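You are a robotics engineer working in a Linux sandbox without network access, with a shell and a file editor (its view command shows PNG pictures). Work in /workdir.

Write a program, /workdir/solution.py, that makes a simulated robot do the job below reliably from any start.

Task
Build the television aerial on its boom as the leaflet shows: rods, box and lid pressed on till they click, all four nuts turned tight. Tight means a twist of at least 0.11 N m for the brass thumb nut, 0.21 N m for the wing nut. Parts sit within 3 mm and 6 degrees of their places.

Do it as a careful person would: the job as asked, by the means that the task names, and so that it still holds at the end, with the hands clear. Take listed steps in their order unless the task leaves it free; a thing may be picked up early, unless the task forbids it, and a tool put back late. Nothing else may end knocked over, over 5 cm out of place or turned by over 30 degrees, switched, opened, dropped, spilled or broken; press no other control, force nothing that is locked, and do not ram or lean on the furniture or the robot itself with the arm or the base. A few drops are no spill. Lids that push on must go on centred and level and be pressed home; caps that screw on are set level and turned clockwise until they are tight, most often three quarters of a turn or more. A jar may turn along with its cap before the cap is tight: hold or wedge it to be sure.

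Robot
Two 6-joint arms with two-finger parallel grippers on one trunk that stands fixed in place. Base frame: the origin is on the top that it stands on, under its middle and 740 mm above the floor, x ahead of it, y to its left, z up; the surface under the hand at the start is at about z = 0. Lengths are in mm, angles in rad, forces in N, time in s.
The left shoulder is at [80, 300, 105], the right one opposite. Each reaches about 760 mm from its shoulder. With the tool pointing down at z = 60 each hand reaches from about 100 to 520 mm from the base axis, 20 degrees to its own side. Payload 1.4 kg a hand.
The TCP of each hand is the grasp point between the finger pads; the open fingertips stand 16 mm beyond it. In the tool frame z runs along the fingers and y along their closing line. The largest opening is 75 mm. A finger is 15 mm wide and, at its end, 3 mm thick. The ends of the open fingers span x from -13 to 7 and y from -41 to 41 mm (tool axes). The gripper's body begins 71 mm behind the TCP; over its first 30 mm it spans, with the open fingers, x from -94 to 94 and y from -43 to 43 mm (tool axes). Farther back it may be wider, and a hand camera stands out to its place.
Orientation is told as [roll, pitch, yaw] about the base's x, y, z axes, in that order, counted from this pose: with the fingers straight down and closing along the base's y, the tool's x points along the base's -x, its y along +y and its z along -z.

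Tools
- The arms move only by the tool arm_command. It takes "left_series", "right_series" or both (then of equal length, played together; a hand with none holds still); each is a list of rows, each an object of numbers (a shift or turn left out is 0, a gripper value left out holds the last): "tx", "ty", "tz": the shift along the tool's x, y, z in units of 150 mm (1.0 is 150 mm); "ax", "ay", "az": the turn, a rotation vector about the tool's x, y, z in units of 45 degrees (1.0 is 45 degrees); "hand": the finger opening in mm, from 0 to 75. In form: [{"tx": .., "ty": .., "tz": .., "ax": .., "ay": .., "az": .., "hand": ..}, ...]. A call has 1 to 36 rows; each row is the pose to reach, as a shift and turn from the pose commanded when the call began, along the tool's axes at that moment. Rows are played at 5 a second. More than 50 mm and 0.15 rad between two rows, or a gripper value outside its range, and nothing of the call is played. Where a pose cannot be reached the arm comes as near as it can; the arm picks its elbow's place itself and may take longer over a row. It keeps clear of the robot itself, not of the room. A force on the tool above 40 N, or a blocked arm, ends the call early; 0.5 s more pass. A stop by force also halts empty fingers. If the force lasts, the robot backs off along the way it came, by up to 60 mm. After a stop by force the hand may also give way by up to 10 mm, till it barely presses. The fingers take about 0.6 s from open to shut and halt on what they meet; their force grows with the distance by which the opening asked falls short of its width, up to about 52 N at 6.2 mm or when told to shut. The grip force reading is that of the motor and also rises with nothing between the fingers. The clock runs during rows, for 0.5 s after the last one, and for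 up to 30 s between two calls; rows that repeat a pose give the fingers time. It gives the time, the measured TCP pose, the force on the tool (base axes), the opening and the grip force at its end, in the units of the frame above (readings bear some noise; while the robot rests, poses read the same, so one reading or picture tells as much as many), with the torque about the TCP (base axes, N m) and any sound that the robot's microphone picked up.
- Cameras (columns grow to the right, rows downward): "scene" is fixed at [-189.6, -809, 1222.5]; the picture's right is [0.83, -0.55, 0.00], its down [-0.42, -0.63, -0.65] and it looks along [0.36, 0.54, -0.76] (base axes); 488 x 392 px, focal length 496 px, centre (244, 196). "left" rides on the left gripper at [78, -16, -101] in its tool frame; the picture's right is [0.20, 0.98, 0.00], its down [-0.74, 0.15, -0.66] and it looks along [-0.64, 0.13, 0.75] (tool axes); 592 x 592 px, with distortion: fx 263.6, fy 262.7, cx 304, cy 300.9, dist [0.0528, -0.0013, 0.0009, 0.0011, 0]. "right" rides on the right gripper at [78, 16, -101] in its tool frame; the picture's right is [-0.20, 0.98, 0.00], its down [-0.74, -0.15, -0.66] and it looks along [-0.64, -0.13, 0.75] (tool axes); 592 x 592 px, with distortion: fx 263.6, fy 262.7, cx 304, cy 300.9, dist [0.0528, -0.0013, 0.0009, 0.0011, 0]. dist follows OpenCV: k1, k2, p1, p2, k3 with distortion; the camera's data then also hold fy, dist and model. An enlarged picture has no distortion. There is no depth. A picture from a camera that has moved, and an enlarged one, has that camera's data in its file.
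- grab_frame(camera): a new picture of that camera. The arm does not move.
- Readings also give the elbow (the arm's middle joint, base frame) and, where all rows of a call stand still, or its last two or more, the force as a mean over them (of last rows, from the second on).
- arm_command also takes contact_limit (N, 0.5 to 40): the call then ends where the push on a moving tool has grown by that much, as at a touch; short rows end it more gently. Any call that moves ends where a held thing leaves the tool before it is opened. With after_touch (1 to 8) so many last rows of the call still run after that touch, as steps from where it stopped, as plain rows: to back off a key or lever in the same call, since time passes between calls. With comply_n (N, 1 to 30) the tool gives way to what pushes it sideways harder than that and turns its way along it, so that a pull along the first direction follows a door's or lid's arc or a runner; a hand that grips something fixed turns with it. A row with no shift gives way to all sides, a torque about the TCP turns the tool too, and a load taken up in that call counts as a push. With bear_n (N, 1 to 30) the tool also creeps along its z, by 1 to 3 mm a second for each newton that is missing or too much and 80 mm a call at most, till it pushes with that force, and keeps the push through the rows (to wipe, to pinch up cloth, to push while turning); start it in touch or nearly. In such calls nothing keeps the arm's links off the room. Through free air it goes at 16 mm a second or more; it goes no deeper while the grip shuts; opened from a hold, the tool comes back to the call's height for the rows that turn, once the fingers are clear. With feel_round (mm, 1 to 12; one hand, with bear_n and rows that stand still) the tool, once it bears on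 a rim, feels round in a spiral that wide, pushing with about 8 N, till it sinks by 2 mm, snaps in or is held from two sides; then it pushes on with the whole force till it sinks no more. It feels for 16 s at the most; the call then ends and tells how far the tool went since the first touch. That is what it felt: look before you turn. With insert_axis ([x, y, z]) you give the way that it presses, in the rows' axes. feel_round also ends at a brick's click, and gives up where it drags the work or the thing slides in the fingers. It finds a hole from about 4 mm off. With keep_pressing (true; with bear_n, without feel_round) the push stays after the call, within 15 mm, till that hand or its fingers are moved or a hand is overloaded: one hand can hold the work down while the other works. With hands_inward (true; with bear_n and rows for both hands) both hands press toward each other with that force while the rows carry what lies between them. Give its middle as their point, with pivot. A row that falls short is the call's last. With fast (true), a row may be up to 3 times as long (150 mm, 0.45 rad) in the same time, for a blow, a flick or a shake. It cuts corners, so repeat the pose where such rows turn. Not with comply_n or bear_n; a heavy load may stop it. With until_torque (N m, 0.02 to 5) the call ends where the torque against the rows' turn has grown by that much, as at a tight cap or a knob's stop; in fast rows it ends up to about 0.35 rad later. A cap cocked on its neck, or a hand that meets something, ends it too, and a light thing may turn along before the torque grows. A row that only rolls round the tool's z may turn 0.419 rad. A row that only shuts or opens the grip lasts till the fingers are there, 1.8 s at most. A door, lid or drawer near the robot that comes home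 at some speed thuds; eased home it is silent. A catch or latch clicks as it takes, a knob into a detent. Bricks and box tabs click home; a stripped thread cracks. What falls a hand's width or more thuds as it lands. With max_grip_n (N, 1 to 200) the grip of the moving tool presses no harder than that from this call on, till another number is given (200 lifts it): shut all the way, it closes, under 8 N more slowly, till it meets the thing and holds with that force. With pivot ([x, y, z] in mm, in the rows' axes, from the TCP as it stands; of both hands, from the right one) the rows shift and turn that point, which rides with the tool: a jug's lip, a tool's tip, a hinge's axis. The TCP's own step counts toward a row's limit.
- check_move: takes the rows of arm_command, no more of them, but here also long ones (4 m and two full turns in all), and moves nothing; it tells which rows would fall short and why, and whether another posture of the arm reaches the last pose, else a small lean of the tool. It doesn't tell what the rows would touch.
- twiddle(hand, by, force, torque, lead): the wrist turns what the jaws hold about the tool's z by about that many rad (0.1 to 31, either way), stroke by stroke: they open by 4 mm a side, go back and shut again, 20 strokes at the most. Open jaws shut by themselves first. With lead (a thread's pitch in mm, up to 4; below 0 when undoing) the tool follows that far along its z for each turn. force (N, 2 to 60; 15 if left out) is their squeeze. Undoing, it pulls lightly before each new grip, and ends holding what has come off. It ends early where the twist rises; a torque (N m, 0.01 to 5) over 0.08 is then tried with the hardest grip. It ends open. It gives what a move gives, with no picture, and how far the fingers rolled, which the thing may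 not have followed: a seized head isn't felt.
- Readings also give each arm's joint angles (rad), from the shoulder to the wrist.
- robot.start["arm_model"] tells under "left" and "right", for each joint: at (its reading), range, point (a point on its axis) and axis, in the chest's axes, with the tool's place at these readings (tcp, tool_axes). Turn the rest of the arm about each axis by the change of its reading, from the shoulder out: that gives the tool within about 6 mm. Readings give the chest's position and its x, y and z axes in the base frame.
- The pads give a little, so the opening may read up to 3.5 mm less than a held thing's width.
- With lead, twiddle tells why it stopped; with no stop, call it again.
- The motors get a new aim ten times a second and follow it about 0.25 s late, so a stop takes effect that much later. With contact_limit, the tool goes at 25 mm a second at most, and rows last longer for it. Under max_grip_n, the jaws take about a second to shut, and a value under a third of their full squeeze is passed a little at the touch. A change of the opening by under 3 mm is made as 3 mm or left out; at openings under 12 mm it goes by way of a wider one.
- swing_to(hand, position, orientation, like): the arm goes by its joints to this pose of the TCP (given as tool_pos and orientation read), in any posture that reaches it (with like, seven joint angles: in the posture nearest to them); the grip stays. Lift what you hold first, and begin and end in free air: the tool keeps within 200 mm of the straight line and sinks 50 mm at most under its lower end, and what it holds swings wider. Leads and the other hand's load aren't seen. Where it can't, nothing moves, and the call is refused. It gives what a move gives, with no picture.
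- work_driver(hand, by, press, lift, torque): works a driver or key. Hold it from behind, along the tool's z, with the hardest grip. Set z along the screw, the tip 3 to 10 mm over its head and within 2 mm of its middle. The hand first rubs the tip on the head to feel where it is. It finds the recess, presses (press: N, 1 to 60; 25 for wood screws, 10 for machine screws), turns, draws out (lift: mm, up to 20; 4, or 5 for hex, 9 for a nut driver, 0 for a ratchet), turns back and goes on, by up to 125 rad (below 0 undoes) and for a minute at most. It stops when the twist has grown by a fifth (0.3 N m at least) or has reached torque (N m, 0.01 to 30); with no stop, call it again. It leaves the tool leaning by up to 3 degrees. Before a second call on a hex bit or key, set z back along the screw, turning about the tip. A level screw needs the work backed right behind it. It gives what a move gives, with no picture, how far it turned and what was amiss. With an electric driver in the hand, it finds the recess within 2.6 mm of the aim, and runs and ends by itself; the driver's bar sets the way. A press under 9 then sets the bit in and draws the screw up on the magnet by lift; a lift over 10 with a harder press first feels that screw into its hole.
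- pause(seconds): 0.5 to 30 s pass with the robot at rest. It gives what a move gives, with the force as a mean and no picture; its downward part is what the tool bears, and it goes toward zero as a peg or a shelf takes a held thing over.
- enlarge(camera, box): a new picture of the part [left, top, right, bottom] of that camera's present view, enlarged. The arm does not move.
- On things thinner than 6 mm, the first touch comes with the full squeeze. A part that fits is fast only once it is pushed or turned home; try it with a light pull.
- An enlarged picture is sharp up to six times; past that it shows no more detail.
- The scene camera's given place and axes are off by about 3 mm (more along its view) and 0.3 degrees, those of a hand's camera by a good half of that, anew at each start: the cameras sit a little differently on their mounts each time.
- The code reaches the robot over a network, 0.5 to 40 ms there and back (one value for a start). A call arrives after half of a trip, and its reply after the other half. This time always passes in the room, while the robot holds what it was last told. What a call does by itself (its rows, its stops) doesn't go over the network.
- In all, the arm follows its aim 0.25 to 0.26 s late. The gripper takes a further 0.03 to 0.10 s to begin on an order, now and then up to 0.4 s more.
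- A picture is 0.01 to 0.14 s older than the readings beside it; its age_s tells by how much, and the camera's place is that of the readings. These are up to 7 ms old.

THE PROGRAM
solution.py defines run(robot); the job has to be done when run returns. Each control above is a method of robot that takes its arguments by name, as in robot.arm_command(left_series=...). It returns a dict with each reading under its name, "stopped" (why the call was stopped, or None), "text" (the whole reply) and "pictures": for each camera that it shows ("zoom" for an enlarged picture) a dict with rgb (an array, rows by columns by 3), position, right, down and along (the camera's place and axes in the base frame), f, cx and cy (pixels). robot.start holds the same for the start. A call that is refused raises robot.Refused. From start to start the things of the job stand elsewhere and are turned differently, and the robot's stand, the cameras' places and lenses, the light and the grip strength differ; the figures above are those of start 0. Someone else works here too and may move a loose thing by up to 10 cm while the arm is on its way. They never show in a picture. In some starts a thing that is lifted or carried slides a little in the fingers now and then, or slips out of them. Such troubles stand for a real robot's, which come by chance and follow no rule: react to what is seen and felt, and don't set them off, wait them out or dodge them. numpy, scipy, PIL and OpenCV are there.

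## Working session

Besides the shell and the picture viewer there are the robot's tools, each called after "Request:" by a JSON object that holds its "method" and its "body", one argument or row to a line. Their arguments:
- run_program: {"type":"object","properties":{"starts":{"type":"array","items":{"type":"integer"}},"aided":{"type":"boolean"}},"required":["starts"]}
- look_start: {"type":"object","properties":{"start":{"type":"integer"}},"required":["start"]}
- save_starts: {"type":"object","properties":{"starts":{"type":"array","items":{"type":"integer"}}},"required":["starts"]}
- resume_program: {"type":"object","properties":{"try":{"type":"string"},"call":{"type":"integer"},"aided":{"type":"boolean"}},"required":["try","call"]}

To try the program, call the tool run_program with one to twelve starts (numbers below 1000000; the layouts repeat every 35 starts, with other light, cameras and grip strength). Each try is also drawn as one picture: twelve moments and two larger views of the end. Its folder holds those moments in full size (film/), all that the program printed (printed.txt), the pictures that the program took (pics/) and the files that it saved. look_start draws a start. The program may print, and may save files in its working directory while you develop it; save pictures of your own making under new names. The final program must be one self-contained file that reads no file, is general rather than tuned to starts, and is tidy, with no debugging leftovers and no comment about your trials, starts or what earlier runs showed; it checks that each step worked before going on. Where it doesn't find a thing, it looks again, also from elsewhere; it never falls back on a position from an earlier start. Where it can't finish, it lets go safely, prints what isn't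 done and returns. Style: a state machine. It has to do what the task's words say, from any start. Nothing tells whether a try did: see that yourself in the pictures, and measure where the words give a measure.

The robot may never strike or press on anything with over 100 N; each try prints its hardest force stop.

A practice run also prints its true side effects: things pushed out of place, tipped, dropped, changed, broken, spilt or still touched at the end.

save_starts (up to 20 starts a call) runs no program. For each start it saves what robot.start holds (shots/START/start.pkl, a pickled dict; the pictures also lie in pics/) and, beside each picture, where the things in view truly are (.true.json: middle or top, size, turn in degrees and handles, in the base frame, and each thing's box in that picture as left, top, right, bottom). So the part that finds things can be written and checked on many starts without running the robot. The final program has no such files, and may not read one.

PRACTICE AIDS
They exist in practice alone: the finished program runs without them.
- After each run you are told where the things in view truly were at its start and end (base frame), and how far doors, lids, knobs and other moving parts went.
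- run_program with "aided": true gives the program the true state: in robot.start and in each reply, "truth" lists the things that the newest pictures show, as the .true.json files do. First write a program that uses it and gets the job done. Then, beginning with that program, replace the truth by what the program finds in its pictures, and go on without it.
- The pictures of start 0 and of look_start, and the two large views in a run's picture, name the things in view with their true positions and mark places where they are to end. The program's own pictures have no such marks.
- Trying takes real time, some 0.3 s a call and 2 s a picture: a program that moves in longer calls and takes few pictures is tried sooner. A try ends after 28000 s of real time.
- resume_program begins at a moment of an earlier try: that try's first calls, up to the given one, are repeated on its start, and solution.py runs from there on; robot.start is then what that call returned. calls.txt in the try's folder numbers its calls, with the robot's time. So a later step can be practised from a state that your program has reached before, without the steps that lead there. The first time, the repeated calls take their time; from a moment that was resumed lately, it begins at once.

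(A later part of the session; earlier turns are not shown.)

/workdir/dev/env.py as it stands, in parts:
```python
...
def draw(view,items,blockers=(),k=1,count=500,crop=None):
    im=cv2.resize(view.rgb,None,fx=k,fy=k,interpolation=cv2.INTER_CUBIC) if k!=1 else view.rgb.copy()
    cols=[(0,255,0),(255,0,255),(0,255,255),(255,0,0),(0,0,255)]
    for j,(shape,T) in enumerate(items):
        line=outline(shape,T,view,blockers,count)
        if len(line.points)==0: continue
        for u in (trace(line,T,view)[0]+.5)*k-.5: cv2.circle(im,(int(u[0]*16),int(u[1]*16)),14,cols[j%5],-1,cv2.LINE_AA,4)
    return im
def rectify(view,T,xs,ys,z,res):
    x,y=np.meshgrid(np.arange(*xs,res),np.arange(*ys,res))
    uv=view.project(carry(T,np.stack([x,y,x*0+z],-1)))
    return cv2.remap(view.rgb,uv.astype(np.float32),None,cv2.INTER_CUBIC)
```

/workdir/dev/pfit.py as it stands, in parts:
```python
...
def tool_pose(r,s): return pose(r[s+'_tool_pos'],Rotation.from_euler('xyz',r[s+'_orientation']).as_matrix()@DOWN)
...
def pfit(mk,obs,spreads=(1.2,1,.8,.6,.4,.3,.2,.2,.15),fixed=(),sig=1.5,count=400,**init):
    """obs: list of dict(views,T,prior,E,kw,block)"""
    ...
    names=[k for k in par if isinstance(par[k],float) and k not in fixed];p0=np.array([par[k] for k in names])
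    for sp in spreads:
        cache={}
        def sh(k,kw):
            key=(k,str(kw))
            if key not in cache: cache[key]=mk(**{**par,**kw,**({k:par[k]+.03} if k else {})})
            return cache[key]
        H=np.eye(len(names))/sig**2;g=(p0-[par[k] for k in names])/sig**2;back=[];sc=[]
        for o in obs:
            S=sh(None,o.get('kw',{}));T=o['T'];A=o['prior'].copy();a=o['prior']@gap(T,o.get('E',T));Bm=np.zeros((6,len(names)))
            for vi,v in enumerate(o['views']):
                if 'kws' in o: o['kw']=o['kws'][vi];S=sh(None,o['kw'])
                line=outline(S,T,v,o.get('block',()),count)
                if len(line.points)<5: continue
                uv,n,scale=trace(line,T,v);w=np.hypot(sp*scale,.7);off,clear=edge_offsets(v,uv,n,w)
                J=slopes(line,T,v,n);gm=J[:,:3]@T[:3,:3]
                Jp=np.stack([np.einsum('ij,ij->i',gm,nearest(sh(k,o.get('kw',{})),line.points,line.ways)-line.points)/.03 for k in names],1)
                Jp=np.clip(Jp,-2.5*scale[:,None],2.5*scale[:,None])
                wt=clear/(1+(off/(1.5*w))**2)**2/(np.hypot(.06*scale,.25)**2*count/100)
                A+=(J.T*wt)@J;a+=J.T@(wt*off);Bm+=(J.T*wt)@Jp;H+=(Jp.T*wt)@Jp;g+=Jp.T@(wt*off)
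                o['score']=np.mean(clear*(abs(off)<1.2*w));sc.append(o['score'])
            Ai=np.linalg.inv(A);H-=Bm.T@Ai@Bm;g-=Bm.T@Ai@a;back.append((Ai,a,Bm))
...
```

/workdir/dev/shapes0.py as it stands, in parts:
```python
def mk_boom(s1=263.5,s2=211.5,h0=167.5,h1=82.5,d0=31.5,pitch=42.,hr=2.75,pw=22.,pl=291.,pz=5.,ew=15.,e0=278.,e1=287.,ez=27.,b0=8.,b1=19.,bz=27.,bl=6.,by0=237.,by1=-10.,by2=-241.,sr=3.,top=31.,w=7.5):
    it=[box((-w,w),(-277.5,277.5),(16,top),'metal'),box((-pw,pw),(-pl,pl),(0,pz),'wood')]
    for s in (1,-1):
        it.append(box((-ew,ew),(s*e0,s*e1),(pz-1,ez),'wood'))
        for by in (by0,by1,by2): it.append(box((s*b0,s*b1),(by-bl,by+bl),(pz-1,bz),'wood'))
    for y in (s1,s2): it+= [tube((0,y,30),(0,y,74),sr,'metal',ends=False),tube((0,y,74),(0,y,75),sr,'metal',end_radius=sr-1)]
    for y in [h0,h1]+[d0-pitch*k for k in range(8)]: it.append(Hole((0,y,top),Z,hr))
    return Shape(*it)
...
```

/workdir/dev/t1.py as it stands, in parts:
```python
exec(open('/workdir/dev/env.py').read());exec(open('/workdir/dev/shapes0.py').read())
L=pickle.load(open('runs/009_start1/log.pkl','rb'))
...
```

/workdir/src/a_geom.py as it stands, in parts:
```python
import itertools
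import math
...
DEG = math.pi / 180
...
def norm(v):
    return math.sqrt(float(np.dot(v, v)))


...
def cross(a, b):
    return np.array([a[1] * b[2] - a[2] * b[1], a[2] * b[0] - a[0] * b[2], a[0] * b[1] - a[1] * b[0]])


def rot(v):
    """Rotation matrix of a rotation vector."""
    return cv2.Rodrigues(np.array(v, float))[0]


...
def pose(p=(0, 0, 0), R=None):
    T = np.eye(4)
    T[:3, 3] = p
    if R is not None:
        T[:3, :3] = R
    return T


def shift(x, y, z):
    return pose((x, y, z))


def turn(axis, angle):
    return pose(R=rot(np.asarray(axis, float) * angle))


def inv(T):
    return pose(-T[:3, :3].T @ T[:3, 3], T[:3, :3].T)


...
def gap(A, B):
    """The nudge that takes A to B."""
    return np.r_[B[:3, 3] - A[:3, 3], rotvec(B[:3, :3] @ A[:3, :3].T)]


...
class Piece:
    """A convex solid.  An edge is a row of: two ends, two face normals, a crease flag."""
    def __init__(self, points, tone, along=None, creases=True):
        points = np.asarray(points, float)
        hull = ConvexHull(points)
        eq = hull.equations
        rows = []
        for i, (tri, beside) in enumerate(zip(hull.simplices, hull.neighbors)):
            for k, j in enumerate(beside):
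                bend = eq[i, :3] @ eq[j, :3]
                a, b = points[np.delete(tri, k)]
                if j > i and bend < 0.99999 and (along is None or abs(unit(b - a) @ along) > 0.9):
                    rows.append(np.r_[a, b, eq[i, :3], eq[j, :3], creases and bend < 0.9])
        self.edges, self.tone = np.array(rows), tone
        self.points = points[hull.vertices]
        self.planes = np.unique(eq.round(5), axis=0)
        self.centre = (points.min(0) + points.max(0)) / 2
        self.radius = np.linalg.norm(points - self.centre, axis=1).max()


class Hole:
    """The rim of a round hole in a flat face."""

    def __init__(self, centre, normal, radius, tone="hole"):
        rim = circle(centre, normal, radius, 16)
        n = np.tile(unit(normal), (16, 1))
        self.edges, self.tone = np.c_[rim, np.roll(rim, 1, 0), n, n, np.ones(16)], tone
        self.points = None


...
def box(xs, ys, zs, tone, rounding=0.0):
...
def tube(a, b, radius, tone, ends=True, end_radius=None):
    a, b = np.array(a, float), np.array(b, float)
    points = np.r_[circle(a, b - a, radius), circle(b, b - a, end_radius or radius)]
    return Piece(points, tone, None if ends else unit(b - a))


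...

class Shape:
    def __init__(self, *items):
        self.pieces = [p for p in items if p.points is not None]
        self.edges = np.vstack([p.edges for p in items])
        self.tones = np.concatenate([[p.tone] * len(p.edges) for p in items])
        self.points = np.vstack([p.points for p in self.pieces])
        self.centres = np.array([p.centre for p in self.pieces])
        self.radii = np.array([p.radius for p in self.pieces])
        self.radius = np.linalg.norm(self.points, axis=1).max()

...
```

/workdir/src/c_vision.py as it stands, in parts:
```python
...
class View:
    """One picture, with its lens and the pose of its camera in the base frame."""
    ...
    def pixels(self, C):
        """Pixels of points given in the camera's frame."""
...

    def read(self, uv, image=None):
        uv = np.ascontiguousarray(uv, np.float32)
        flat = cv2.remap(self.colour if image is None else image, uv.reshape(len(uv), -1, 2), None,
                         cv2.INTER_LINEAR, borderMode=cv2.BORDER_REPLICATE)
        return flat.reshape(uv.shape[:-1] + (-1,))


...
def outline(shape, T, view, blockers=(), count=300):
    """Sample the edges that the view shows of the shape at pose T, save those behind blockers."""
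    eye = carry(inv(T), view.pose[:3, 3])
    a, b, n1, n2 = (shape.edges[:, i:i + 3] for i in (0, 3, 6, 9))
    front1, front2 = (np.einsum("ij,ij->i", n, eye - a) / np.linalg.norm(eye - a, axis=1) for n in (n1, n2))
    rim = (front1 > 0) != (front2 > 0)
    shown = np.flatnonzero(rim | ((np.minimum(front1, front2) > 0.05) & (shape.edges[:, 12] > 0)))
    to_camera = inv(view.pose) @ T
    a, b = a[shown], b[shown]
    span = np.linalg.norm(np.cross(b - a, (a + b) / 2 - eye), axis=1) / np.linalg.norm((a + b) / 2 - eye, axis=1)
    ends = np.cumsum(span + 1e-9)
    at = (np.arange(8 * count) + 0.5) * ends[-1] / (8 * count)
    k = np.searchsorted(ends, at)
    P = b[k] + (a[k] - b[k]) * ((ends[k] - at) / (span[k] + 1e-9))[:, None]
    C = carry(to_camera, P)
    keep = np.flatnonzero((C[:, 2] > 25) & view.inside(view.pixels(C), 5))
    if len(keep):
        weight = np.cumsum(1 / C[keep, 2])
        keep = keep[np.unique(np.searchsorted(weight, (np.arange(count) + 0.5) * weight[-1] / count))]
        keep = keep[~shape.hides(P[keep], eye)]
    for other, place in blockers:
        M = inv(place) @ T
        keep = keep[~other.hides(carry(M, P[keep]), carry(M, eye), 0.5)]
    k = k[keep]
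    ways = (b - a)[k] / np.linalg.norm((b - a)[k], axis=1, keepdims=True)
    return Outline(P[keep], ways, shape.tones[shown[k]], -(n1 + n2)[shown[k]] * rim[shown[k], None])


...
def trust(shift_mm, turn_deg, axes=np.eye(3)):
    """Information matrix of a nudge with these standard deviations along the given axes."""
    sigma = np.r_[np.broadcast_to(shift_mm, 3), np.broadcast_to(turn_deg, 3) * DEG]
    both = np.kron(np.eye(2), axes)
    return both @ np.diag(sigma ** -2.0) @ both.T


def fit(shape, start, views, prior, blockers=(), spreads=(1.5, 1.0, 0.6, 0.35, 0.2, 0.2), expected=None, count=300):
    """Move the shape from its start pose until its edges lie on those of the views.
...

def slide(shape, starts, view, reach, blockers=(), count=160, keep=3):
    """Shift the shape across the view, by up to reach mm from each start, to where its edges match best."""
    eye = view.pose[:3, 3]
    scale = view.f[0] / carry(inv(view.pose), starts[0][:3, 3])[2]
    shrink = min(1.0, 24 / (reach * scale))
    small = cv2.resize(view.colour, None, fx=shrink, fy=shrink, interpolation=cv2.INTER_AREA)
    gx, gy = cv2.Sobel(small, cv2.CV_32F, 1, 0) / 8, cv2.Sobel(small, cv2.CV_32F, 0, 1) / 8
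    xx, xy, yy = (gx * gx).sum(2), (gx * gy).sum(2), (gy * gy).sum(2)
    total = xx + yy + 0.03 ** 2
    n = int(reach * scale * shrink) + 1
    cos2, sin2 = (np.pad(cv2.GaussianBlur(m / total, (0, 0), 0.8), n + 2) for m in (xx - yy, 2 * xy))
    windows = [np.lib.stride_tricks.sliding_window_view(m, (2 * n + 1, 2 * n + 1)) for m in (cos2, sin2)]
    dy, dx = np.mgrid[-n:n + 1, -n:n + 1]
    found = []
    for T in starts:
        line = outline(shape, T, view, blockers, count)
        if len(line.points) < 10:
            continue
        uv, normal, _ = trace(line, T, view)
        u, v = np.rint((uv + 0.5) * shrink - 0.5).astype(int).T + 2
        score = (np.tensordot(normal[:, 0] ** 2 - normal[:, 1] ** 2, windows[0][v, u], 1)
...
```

```bash
cd /workdir; cat > src/b_shapes.py <<'EOF'
# ---------------------------------------------------------------------------
# The gripper, in the tool's frame
# ---------------------------------------------------------------------------

TIP = 15.0                                   # the fingertips, along the tool's z
CAMERA = {"left": pose((77.8, -16.1, -101.4), rot(np.array([-34.36, -27.96, 74.72]) * DEG)),
          "right": pose((77.8, 16.1, -101.4), rot(np.array([-29.5, -36.25, 96.8]) * DEG))}


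def finger_pieces(opening):
    pieces = []
    for s in (1, -1):
        def section(z, xs, ys):
            return [(x, s * (opening / 2 + y), z) for x in xs for y in ys]

        pieces += [Piece(section(14.8, (5.5, -5.1), (0, 2.7)) + section(7.3, (6.1,), (0, 4))
                         + section(1.2, (-17.3,), (0,)) + section(-12.1, (5.9, -29.3), (0.8, 7.3)),
                         "black", creases=False),
                   Piece(section(-11.1, (5.9, -28.6), (0.8, 6.9)) + section(-51.2, (5.7, -64.8), (3.2, 23.9)),
                         "black", creases=False)]
    return pieces


@functools.lru_cache(200)
def fingers(opening):
    """The two fingers, with only the edges that stand out against what lies behind them."""
    shape = Shape(*finger_pieces(opening))
    za, zb = shape.edges[:, 2], shape.edges[:, 5]
    keep = (np.abs(za - zb) > 0.01) | (za > 0)
    shape.edges, shape.tones = shape.edges[keep], shape.tones[keep]
    return shape


@functools.lru_cache(200)
def gripper(opening):
    """All of the hand that its camera can see."""
    half = opening / 2 + 26
    return Shape(*finger_pieces(opening), box((-95, 8), (-half, half), (-74, -63), "black"),
                 box((-90, 8), (-46, 46), (-92, -72), "black"), tube((-44, 0, -90), (-44, 0, -200), 31, "black"),
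                 *[box((-68, 7), (s * (opening / 2 + 3), s * half), (-64, -50), "black") for s in (1, -1)])


EOF
sed -i 's/^import itertools/import functools\nimport itertools/' src/a_geom.py
cat > dev/t6.py <<'EOF'
for f in('env','shapes0','pfit'): exec(open(f'/workdir/dev/{f}.py').read())
L=pickle.load(open('runs/009_start1/log.pkl','rb'))
MOUNT={}
for l in L:
    if l[0]=='finger' and l[2][l[1]+'_finger_gap']>70:
        s=l[1];v=View(l[4]['pictures']['zoom']);v.pose=CAMERA[s]
        f=fit(fingers(74.9),np.eye(4),[v],trust(2,.17),spreads=(3,2,1.5,1,.6,.3,.2));MOUNT[s]=inv(f.pose)@CAMERA[s];print(s,f.score,gap(np.eye(4),f.pose))
V=[l for l in L if l[0]=='view']
T0=shift(330,-80,0);obs=[]
B=mk_boom()
for l in V:
    s=l[1];v=View(l[4]['pictures'][s]);Tt=tool_pose(l[3],s);v.pose=Tt@MOUNT[s]
    blk=[(gripper(75),Tt)]
    piv=Tt[:3,3]
    # prior about the tool point
    A=np.eye(6);r=piv-T0[:3,3];A[:3,3:]=-np.cross(np.eye(3),r)*-1*-1
    A=np.eye(6);A[:3,3:]=np.array([[0,r[2],-r[1]],[-r[2],0,r[0]],[r[1],-r[0],0]])
    pr=A.T@trust(10,3)@A
    best=None
    for k,sp in enumerate([(12,9,7,5,4,3,2,1.5,1,.7),(6,5,4,3,2,1.5,1,.7)]):
        f=fit(B,T0,[v],pr,blk,spreads=sp)
        if best is None or f.score>best.score: best=f
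    obs.append(dict(views=[v],T=best.pose,E=T0,prior=pr,block=blk,score=best.score,l=l,Tt=Tt))
print(np.array([o['score'] for o in obs]))
pickle.dump([(o['T'],o['score']) for o in obs],open('v/boomfit.pkl','wb'))
good=sorted(obs,key=lambda o:-o['score'])[:24]
par=pfit(mk_boom,good,spreads=(3,3,2,2,1.5,1.5,1,1,.7,.5,.3),fixed=('top','w'),sig=4,count=600)
pickle.dump((par,MOUNT),open('v/boompar.pkl','wb'))
B=mk_boom(**par)
ims=[draw(o['views'][0],[(B,o['T'])],o['block'],k=2,count=900)[:600] for o in good[:6]]
cv2.imwrite('v/a.jpg',np.vstack([np.hstack(ims[:2]),np.hstack(ims[2:4])])[...,::-1])
EOF
time python3 dev/t6.py
```

```text
left 0.9131614896903435 [ 1.15 -0.98  0.69 -0.    0.   -0.  ]
right 0.8945149451866746 [-2.18 -1.52  2.43  0.   -0.    0.  ]
[0.84 0.79 0.55 0.69 0.65 0.62 0.31 0.66 0.43 0.69 0.82 0.41 0.69 0.47 0.78 0.74 0.61 0.7  0.77 0.75 0.81 0.27 0.67 0.37 0.53 0.6  0.83 0.73 0.83 0.83 0.67
 0.62 0.56 0.58 0.74 0.85 0.58 0.63 0.84 0.57 0.67 0.32 0.69 0.64 0.73 0.92 0.79 0.66 0.8  0.89 0.74 0.86 0.87 0.88 0.86 0.73 0.83 0.6  0.72 0.72 0.84 0.77
 0.85 0.64 0.66 0.85 0.84 0.91 0.67 0.77 0.56 0.69]
mk_boom score 0.85 s1=262.53, s2=211.29, h0=169.53?, h1=86.88?, d0=32.01?, pitch=41.86, hr=2.04, pw=22.59, pl=289.31, pz=6.32, ew=14.41, e0=277.93, e1=287.69, ez=25.72, b0=5.12?, b1=19.49, bz=28.00, bl=5.97, by0=236.84, by1=-12.84, by2=-240.42, sr=2.65
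real	1m14.811s
user	1m58.788s
sys	0m18.646s
```

View /workdir/v/a.jpg

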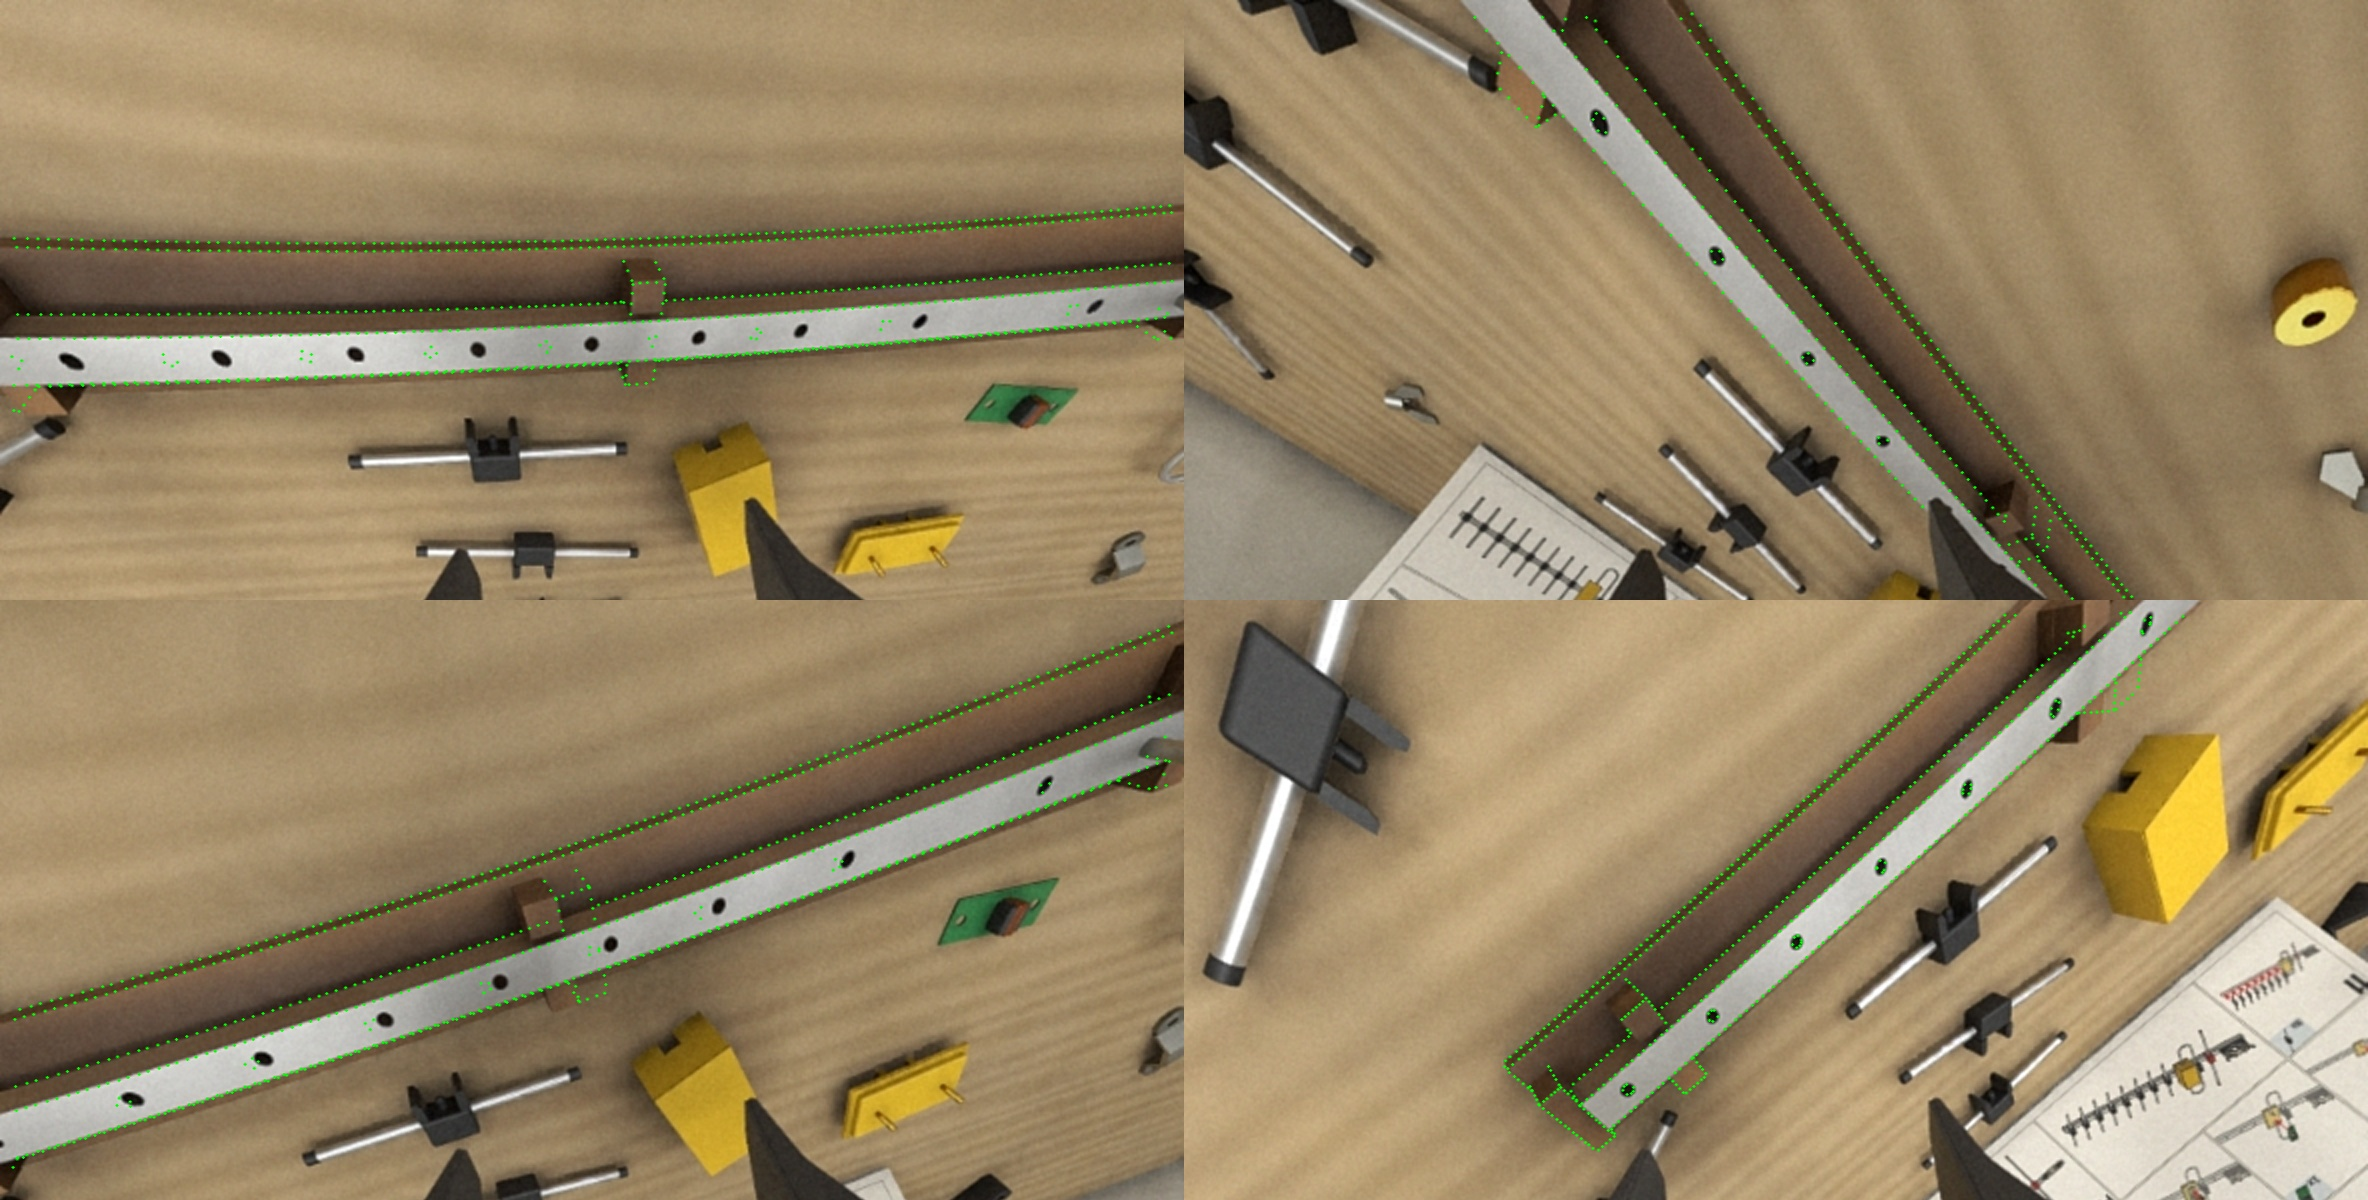

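```bash
cd /workdir; python3 - <<'EOF'
s=open('src/a_geom.py').read()
s=s.replace("self.edges, self.tone = np.array(rows), tone\n","self.edges, self.tone, self.weight = np.array(rows), tone, 1.0\n")
s=s.replace('''def __init__(self, centre, normal, radius, tone="hole"):''','''def __init__(self, centre, normal, radius, weight=1.5):''')
s=s.replace("self.edges, self.tone = np.c_[rim, np.roll(rim, 1, 0), n, n, np.ones(16)], tone\n",'self.edges, self.tone, self.weight = np.c_[rim, np.roll(rim, 1, 0), n, n, np.ones(16)], "hole", weight\n')
s=s.replace("self.edges = np.vstack([p.edges for p in items])","self.edges = np.vstack([np.c_[p.edges, np.full(len(p.edges), p.weight)] for p in items])")
s=s.replace("class Shape:",'''def weighted(weight, item):
    """The item, with its edges counting this much in a fit."""
    item.weight = weight
    return item


class Shape:''')
open('src/a_geom.py','w').write(s)
s=open('src/c_vision.py').read()
s=s.replace("    ends = np.cumsum(span + 1e-9)\n","    span *= shape.edges[shown, 13]\n    ends = np.cumsum(span + 1e-9)\n")
s=s.replace('''def slide(shape''','''def match(line, poses, view, spread):
    """For each pose, the share of the outline that lies on edges, give or take spread (mm)."""
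    M = inv(view.pose) @ np.array(poses)
    C = np.einsum("kij,nj->kni", M[:, :3, :3], line.points) + M[:, None, :3, 3]
    uv = view.pixels(C)
    way = view.pixels(C + 0.2 * np.einsum("kij,nj->kni", M[:, :3, :3], line.ways)) - uv
    way /= np.linalg.norm(way, axis=2, keepdims=True) + 1e-12
    shrink = min(1.0, 1.5 * np.median(C[..., 2]) / (spread * view.f[0]))
    across = view.read((uv + 0.5) * shrink - 0.5, view.edge_field(shrink))
    return np.mean((way[..., 1] ** 2 - way[..., 0] ** 2) * across[..., 0] - 2 * way[..., 0] * way[..., 1] * across[..., 1], 1)


def slide(shape''')
s=s.replace('''    small = cv2.resize(view.colour, None, fx=shrink, fy=shrink, interpolation=cv2.INTER_AREA)
    gx, gy = cv2.Sobel(small, cv2.CV_32F, 1, 0) / 8, cv2.Sobel(small, cv2.CV_32F, 0, 1) / 8
    xx, xy, yy = (gx * gx).sum(2), (gx * gy).sum(2), (gy * gy).sum(2)
    total = xx + yy + 0.03 ** 2
    n = int(reach * scale * shrink) + 1
    cos2, sin2 = (np.pad(cv2.GaussianBlur(m / total, (0, 0), 0.8), n + 2) for m in (xx - yy, 2 * xy))
    windows = [np.lib.stride_tricks.sliding_window_view(m, (2 * n + 1, 2 * n + 1)) for m in (cos2, sin2)]
''','''    n = int(reach * scale * shrink) + 1
    windows = [np.lib.stride_tricks.sliding_window_view(np.pad(m, n + 2), (2 * n + 1, 2 * n + 1))
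               for m in cv2.split(view.edge_field(shrink))]
''')
s=s.replace('''    def read(self''','''    def edge_field(self, shrink):
        """Cosine and sine of twice the gradient's angle, faded out where there is no clear edge."""
        small = cv2.resize(self.colour, None, fx=shrink, fy=shrink, interpolation=cv2.INTER_AREA)
        gx, gy = cv2.Sobel(small, cv2.CV_32F, 1, 0) / 8, cv2.Sobel(small, cv2.CV_32F, 0, 1) / 8
        xx, xy, yy = (gx * gx).sum(2), (gx * gy).sum(2), (gy * gy).sum(2)
        return cv2.GaussianBlur(np.dstack([xx - yy, 2 * xy]) / (xx + yy + 0.03 ** 2)[..., None], (0, 0), 0.8)

    def read(self''')
open('src/c_vision.py','w').write(s)
s=open('dev/shapes0.py').read()
s=s.replace("it=[box((-w,w),(-277.5,277.5),(16,top),'metal'),box((-pw,pw),(-pl,pl),(0,pz),'wood')]","it=[weighted(.5,box((-w,w),(-277.5,277.5),(16,top),'metal')),weighted(.3,box((-pw,pw),(-pl,pl),(0,pz),'wood'))]")
s=s.replace("Hole((0,y,top),Z,hr))","Hole((0,y,top),Z,hr,4))").replace("s1=263.5,s2=211.5,h0=167.5,h1=82.5,d0=31.5,pitch=42.,hr=2.75,pw=22.,pl=291.,pz=5.,ew=15.,e0=278.,e1=287.,ez=27.,b0=8.,b1=19.,bz=27.,bl=6.,by0=237.,by1=-10.,by2=-241.","s1=262.5,s2=210.5,h0=169.5,h1=87.5,d0=31.5,pitch=42.,hr=2.6,pw=22.5,pl=289.,pz=6.,ew=14.5,e0=278.,e1=287.7,ez=26.,b0=7.8,b1=19.5,bz=28.,bl=6.,by0=236.5,by1=-31.5,by2=-241.5")
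open('dev/shapes0.py','w').write(s)
s=open('dev/t6.py').read()
s=s.replace("        if best is None","""        line=outline(B,f.pose,v,blk);Ts=[f.pose@shift(0,y,0) for y in np.arange(-20,20.1,1)]
        f=fit(B,Ts[np.argmax(match(line,Ts,v,2))],[v],pr,blk,expected=T0,spreads=(4,3,2,1.5,1,.7,.5))
        if best is None""")
s=s.replace("spreads=(3,3,2,2,1.5,1.5,1,1,.7,.5,.3),fixed=('top','w')","spreads=(1.5,1,1,.7,.5,.3,.3),fixed=('top','w','b0')").replace("[:24]","[:40]")
s=s.split('ims=[draw')[0]+"""
for o in obs:
    f=fit(B,o['T'],o['views'],o['prior'],o['block'],expected=T0,spreads=(1.5,1,.7,.5,.3,.3),count=600);o['f']=f
pickle.dump([(o['l'][1],o['l'][3],o['l'][5],o['l'][6],o['Tt'],o['f'].pose,o['f'].score,o['f'].info) for o in obs],open('v/boomfit.pkl','wb'))
print(np.array([o['f'].score for o in obs]))
"""
open('dev/t6.py','w').write(s)
EOF
export OMP_NUM_THREADS=1 OPENBLAS_NUM_THREADS=1; time python3 dev/t6.py
cat > dev/t7.py <<'EOF'
for f in('env','pfit'): exec(open(f'/workdir/dev/{f}.py').read())
D=pickle.load(open('v/boomfit.pkl','rb'));T0=shift(330,-80,0)
for s,r,p,R,Tt,Tb,sc,info in D[:16]+D[36:52]:
    true=T0@inv(Tb)@Tt;d=gap(Tt,true);d[3:]/=DEG
    print(s[0],'%.2f'%sc,d.round(1),np.array(r[s+'_joint angles'])[[0,1,3,4,5,6]])
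EOF
python3 dev/t7.py
```

```text
left 0.9131614896903435 [ 1.15 -0.98  0.69 -0.    0.   -0.  ]
right 0.8945149451866746 [-2.18 -1.52  2.43  0.   -0.    0.  ]
[0.76 0.73 0.64 0.81 0.74 0.7  0.67 0.69 0.37 0.73 0.71 0.61 0.64 0.73 0.73 0.76 0.65 0.72 0.48 0.46 0.78 0.28 0.76 0.83 0.7  0.65 0.84 0.73 0.76 0.78 0.71
 0.6  0.66 0.61 0.86 0.85 0.78 0.74 0.83 0.68 0.71 0.28 0.88 0.73 0.69 0.84 0.87 0.84 0.84 0.8  0.69 0.76 0.95 0.88 0.86 0.73 0.81 0.67 0.82 0.79 0.88 0.7
 0.87 0.76 0.73 0.83 0.42 0.91 0.87 0.85 0.78 0.74]
mk_boom score 0.83 s1=262.07, s2=210.37, h0=170.34, h1=90.11, d0=35.60, pitch=42.39, hr=2.12, pw=23.08, pl=288.34, pz=6.66, ew=14.58, e0=277.68, e1=287.45, ez=25.58, b1=19.69, bz=27.85, bl=6.05, by0=236.16, by1=-27.88, by2=-239.88, sr=2.71
[0.73 0.77 0.73 0.76 0.72 0.7  0.79 0.69 0.37 0.72 0.79 0.51 0.72 0.72 0.78 0.79 0.55 0.82 0.45 0.44 0.82 0.24 0.75 0.89 0.77 0.72 0.83 0.79 0.82 0.78 0.74
 0.64 0.67 0.7  0.88 0.86 0.79 0.77 0.85 0.53 0.79 0.29 0.9  0.73 0.75 0.83 0.86 0.8  0.79 0.81 0.81 0.77 0.85 0.91 0.82 0.77 0.86 0.7  0.83 0.84 0.9  0.76
 0.89 0.81 0.72 0.86 0.38 0.92 0.92 0.85 0.8  0.79]
l 0.73 [ 1.2  0.9 -7.4  1.1  1.  -0.8] [-0.04 -0.18  2.12  0.95  1.01  0.95]
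l 0.77 [ 1.5  2.2 -2.2  1.5 -1.4  0. ] [ 0.64 -0.25  2.05  0.88  1.45 -0.71]
l 0.73 [ 0.3  0.7 -2.2  1.8 -0.5 -1. ] [0.45 0.41 1.33 1.31 1.35 0.3 ]
l 0.76 [-1.5  0.7 -5.3  1.6 -0.3 -1.3] [-0.07  0.25  1.51  1.46  1.25  0.85]
l 0.72 [-1.4  0.5 -3.7  2.  -1.7 -1.3] [0.13 0.44 1.43 1.48 1.31 1.08]
l 0.70 [ 1.5  1.8 -3.3  1.9 -0.8  0.2] [ 0.55  0.09  1.83  0.81  1.11 -0.49]
l 0.79 [ 2.7 -2.2  3.8  0.2 -2.3 -1.2] [ 1.24  0.34  1.66  1.25  2.12 -0.84]
l 0.69 [ 2.9  1.2  0.9  1.6 -0.6 -0.8] [ 0.74  0.12  1.67  1.19  1.61 -0.8 ]
l 0.37 [ 0.2  0.9 -8.9 -0.7 -2.7 -2.4] [ 1.32  0.14  1.86  1.3   2.34 -0.1 ]
l 0.72 [ 0.   1.3 -2.3  0.8 -2.7 -0.4] [ 0.7   0.45  1.25  1.48  1.26 -1.48]
l 0.79 [ 2.  -3.8 -0.4  2.6 -1.7  0.5] [1.02 0.15 1.76 0.91 2.09 1.45]
l 0.51 [  7.2 -10.3  17.9   3.2   1.8  -0.5] [ 1.2   0.48  1.38  1.34  1.97 -1.09]
l 0.72 [ 4.2 -4.6 -5.5  1.7 -0.7  0.2] [ 0.93  0.3   1.57  0.75  1.41 -0.54]
l 0.72 [ 8.2 -0.7  5.4  2.3  1.  -0.6] [ 0.93  0.14  1.54  1.25  1.51 -1.48]
l 0.78 [ 3.7 -6.4  1.5  2.3 -1.7  0.1] [1.18 0.26 1.42 1.38 2.23 1.52]
l 0.79 [-0.5  0.4 -3.4  2.1 -0.8 -0.1] [ 0.24 -0.28  1.98  1.05  1.17 -0.8 ]
r 0.79 [-0.7 -3.8 -4.6 -0.4 -1.9  1.5] [ 0.49  0.22  1.45  1.48  1.38 -1.3 ]
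r 0.77 [ 5.7 -2.2 -5.1 -0.9  2.4  2. ] [0.17 0.28 1.36 1.48 1.42 0.11]
r 0.85 [ 6.3 -5.3 -3.1 -1.   1.   1.8] [ 0.73 -0.19  1.91  1.09  1.71 -0.65]
r 0.53 [  6.2 -11.6  -2.8  -0.6   1.5   1.9] [ 0.88  0.28  1.58  1.08  1.63 -0.66]
r 0.79 [-2.   0.5 -6.4 -0.4 -1.7  1.7] [ 0.11 -0.01  1.69  1.41  0.99 -1.59]
r 0.29 [  4.4  -1.5 -10.4  -0.7  -1.4   1.1] [1.16 0.2  1.54 1.23 2.22 0.91]
r 0.90 [ 5.2 -5.  -1.  -2.1  0.8  1.7] [ 0.98 -0.12  1.85  1.11  2.13  0.47]
r 0.73 [ 3.6 -4.  -3.2 -1.   1.   1.7] [ 0.53  0.16  1.67  1.1   1.16 -0.86]
r 0.75 [ 2.8 -2.3 -3.5 -0.8  0.9  2.1] [ 0.3   0.04  1.66  1.27  1.48 -0.48]
r 0.83 [ 0.7 -7.2 -2.8 -0.9 -0.6  1.8] [0.45 0.07 1.65 1.15 1.46 0.27]
r 0.86 [ 1.5 -2.7 -2.5 -1.4  1.   1.9] [0.4  0.07 1.64 1.3  1.82 0.52]
r 0.80 [ 5.  -5.3 -4.8 -1.2  1.6  1.8] [0.44 0.48 1.28 1.44 1.57 0.43]
r 0.79 [ 3.4 -2.1 -2.7 -1.3  0.4  1.3] [ 0.5  -0.63  2.36  0.93  1.62 -1.37]
r 0.81 [-0.6 -5.9 -3.4 -0.8 -0.7  2. ] [0.41 0.08 1.73 1.03 1.36 0.48]
r 0.81 [ 4.9 -1.2 -3.  -1.   1.5  1.9] [ 0.4  -0.06  1.73  1.31  1.7  -0.71]
r 0.77 [ 4.5 -5.3 -5.1 -2.2  0.3  1.5] [0.87 0.39 1.19 1.39 1.8  0.43]
real	1m17.209s
user	1m0.605s
sys	0m16.633s
```

```bash
cd /workdir; cat > dev/t8.py <<'EOF'
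for f in('env','shapes0','pfit'): exec(open(f'/workdir/dev/{f}.py').read())
from scipy.optimize import least_squares
from scipy.sparse import lil_matrix
L=pickle.load(open('runs/009_start1/log.pkl','rb'));V=[l for l in L if l[0]=='view']
D=pickle.load(open('v/boomfit.pkl','rb'));par,MOUNT=pickle.load(open('v/boompar.pkl','rb'))
B=mk_boom(**par);obs=[];T0=shift(330,-80,0)
def mk2(d1=0.,d2=0.,d3=0.,d4=0.,d5=0.,d6=0.,d7=0.,**kw): pass
for l,(s,r,p,R,Tt,Tb,sc,info) in zip(V,D):
    if sc<.72: continue
    v=View(l[4]['pictures'][s]);v.pose=Tt@MOUNT[s]
    A=np.eye(6);r=Tt[:3,3]-T0[:3,3];A[:3,3:]=np.array([[0,r[2],-r[1]],[-r[2],0,r[0]],[r[1],-r[0],0]])
    obs.append(dict(views=[v],T=Tb,E=T0,prior=A.T@trust(10,3)@A,block=[(gripper(75),Tt)]))
par=pfit(mk_boom,obs,spreads=(2,1.5,1,1,1,.7,.7,.5,.5,.3),fixed=[k for k in par if k not in('s1','s2','h0','h1','d0','pitch','by1','by2','by0','hr')],sig=10,count=500,**{**par,'hr':2.5})
B=mk_boom(**par)
ims=[]
for o in sorted(obs,key=lambda o:-o['score'])[:40:4]:
    ims.append(rectify(o['views'][0],o['T']@turn(Z,np.pi/2),(-300,300),(-12,12),31,1/3))
im=np.vstack(ims)
for y in [par['h0'],par['h1']]+[par['d0']-k*par['pitch'] for k in range(8)]+[277.5,-277.5]: im[:,int(round((y+300)*3))]=(0,255,0)
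cv2.imwrite('v/a.jpg',im[...,::-1])
EOF
export OMP_NUM_THREADS=1 OPENBLAS_NUM_THREADS=1; time python3 dev/t8.py
```

```text
mk_boom score 0.83 s1=261.80, s2=209.99, h0=170.11, h1=90.99, d0=38.79, pitch=42.81, hr=2.14, by0=235.99, by1=-25.45, by2=-239.45
real	0m53.623s
user	0m42.446s
sys	0m11.150s
```

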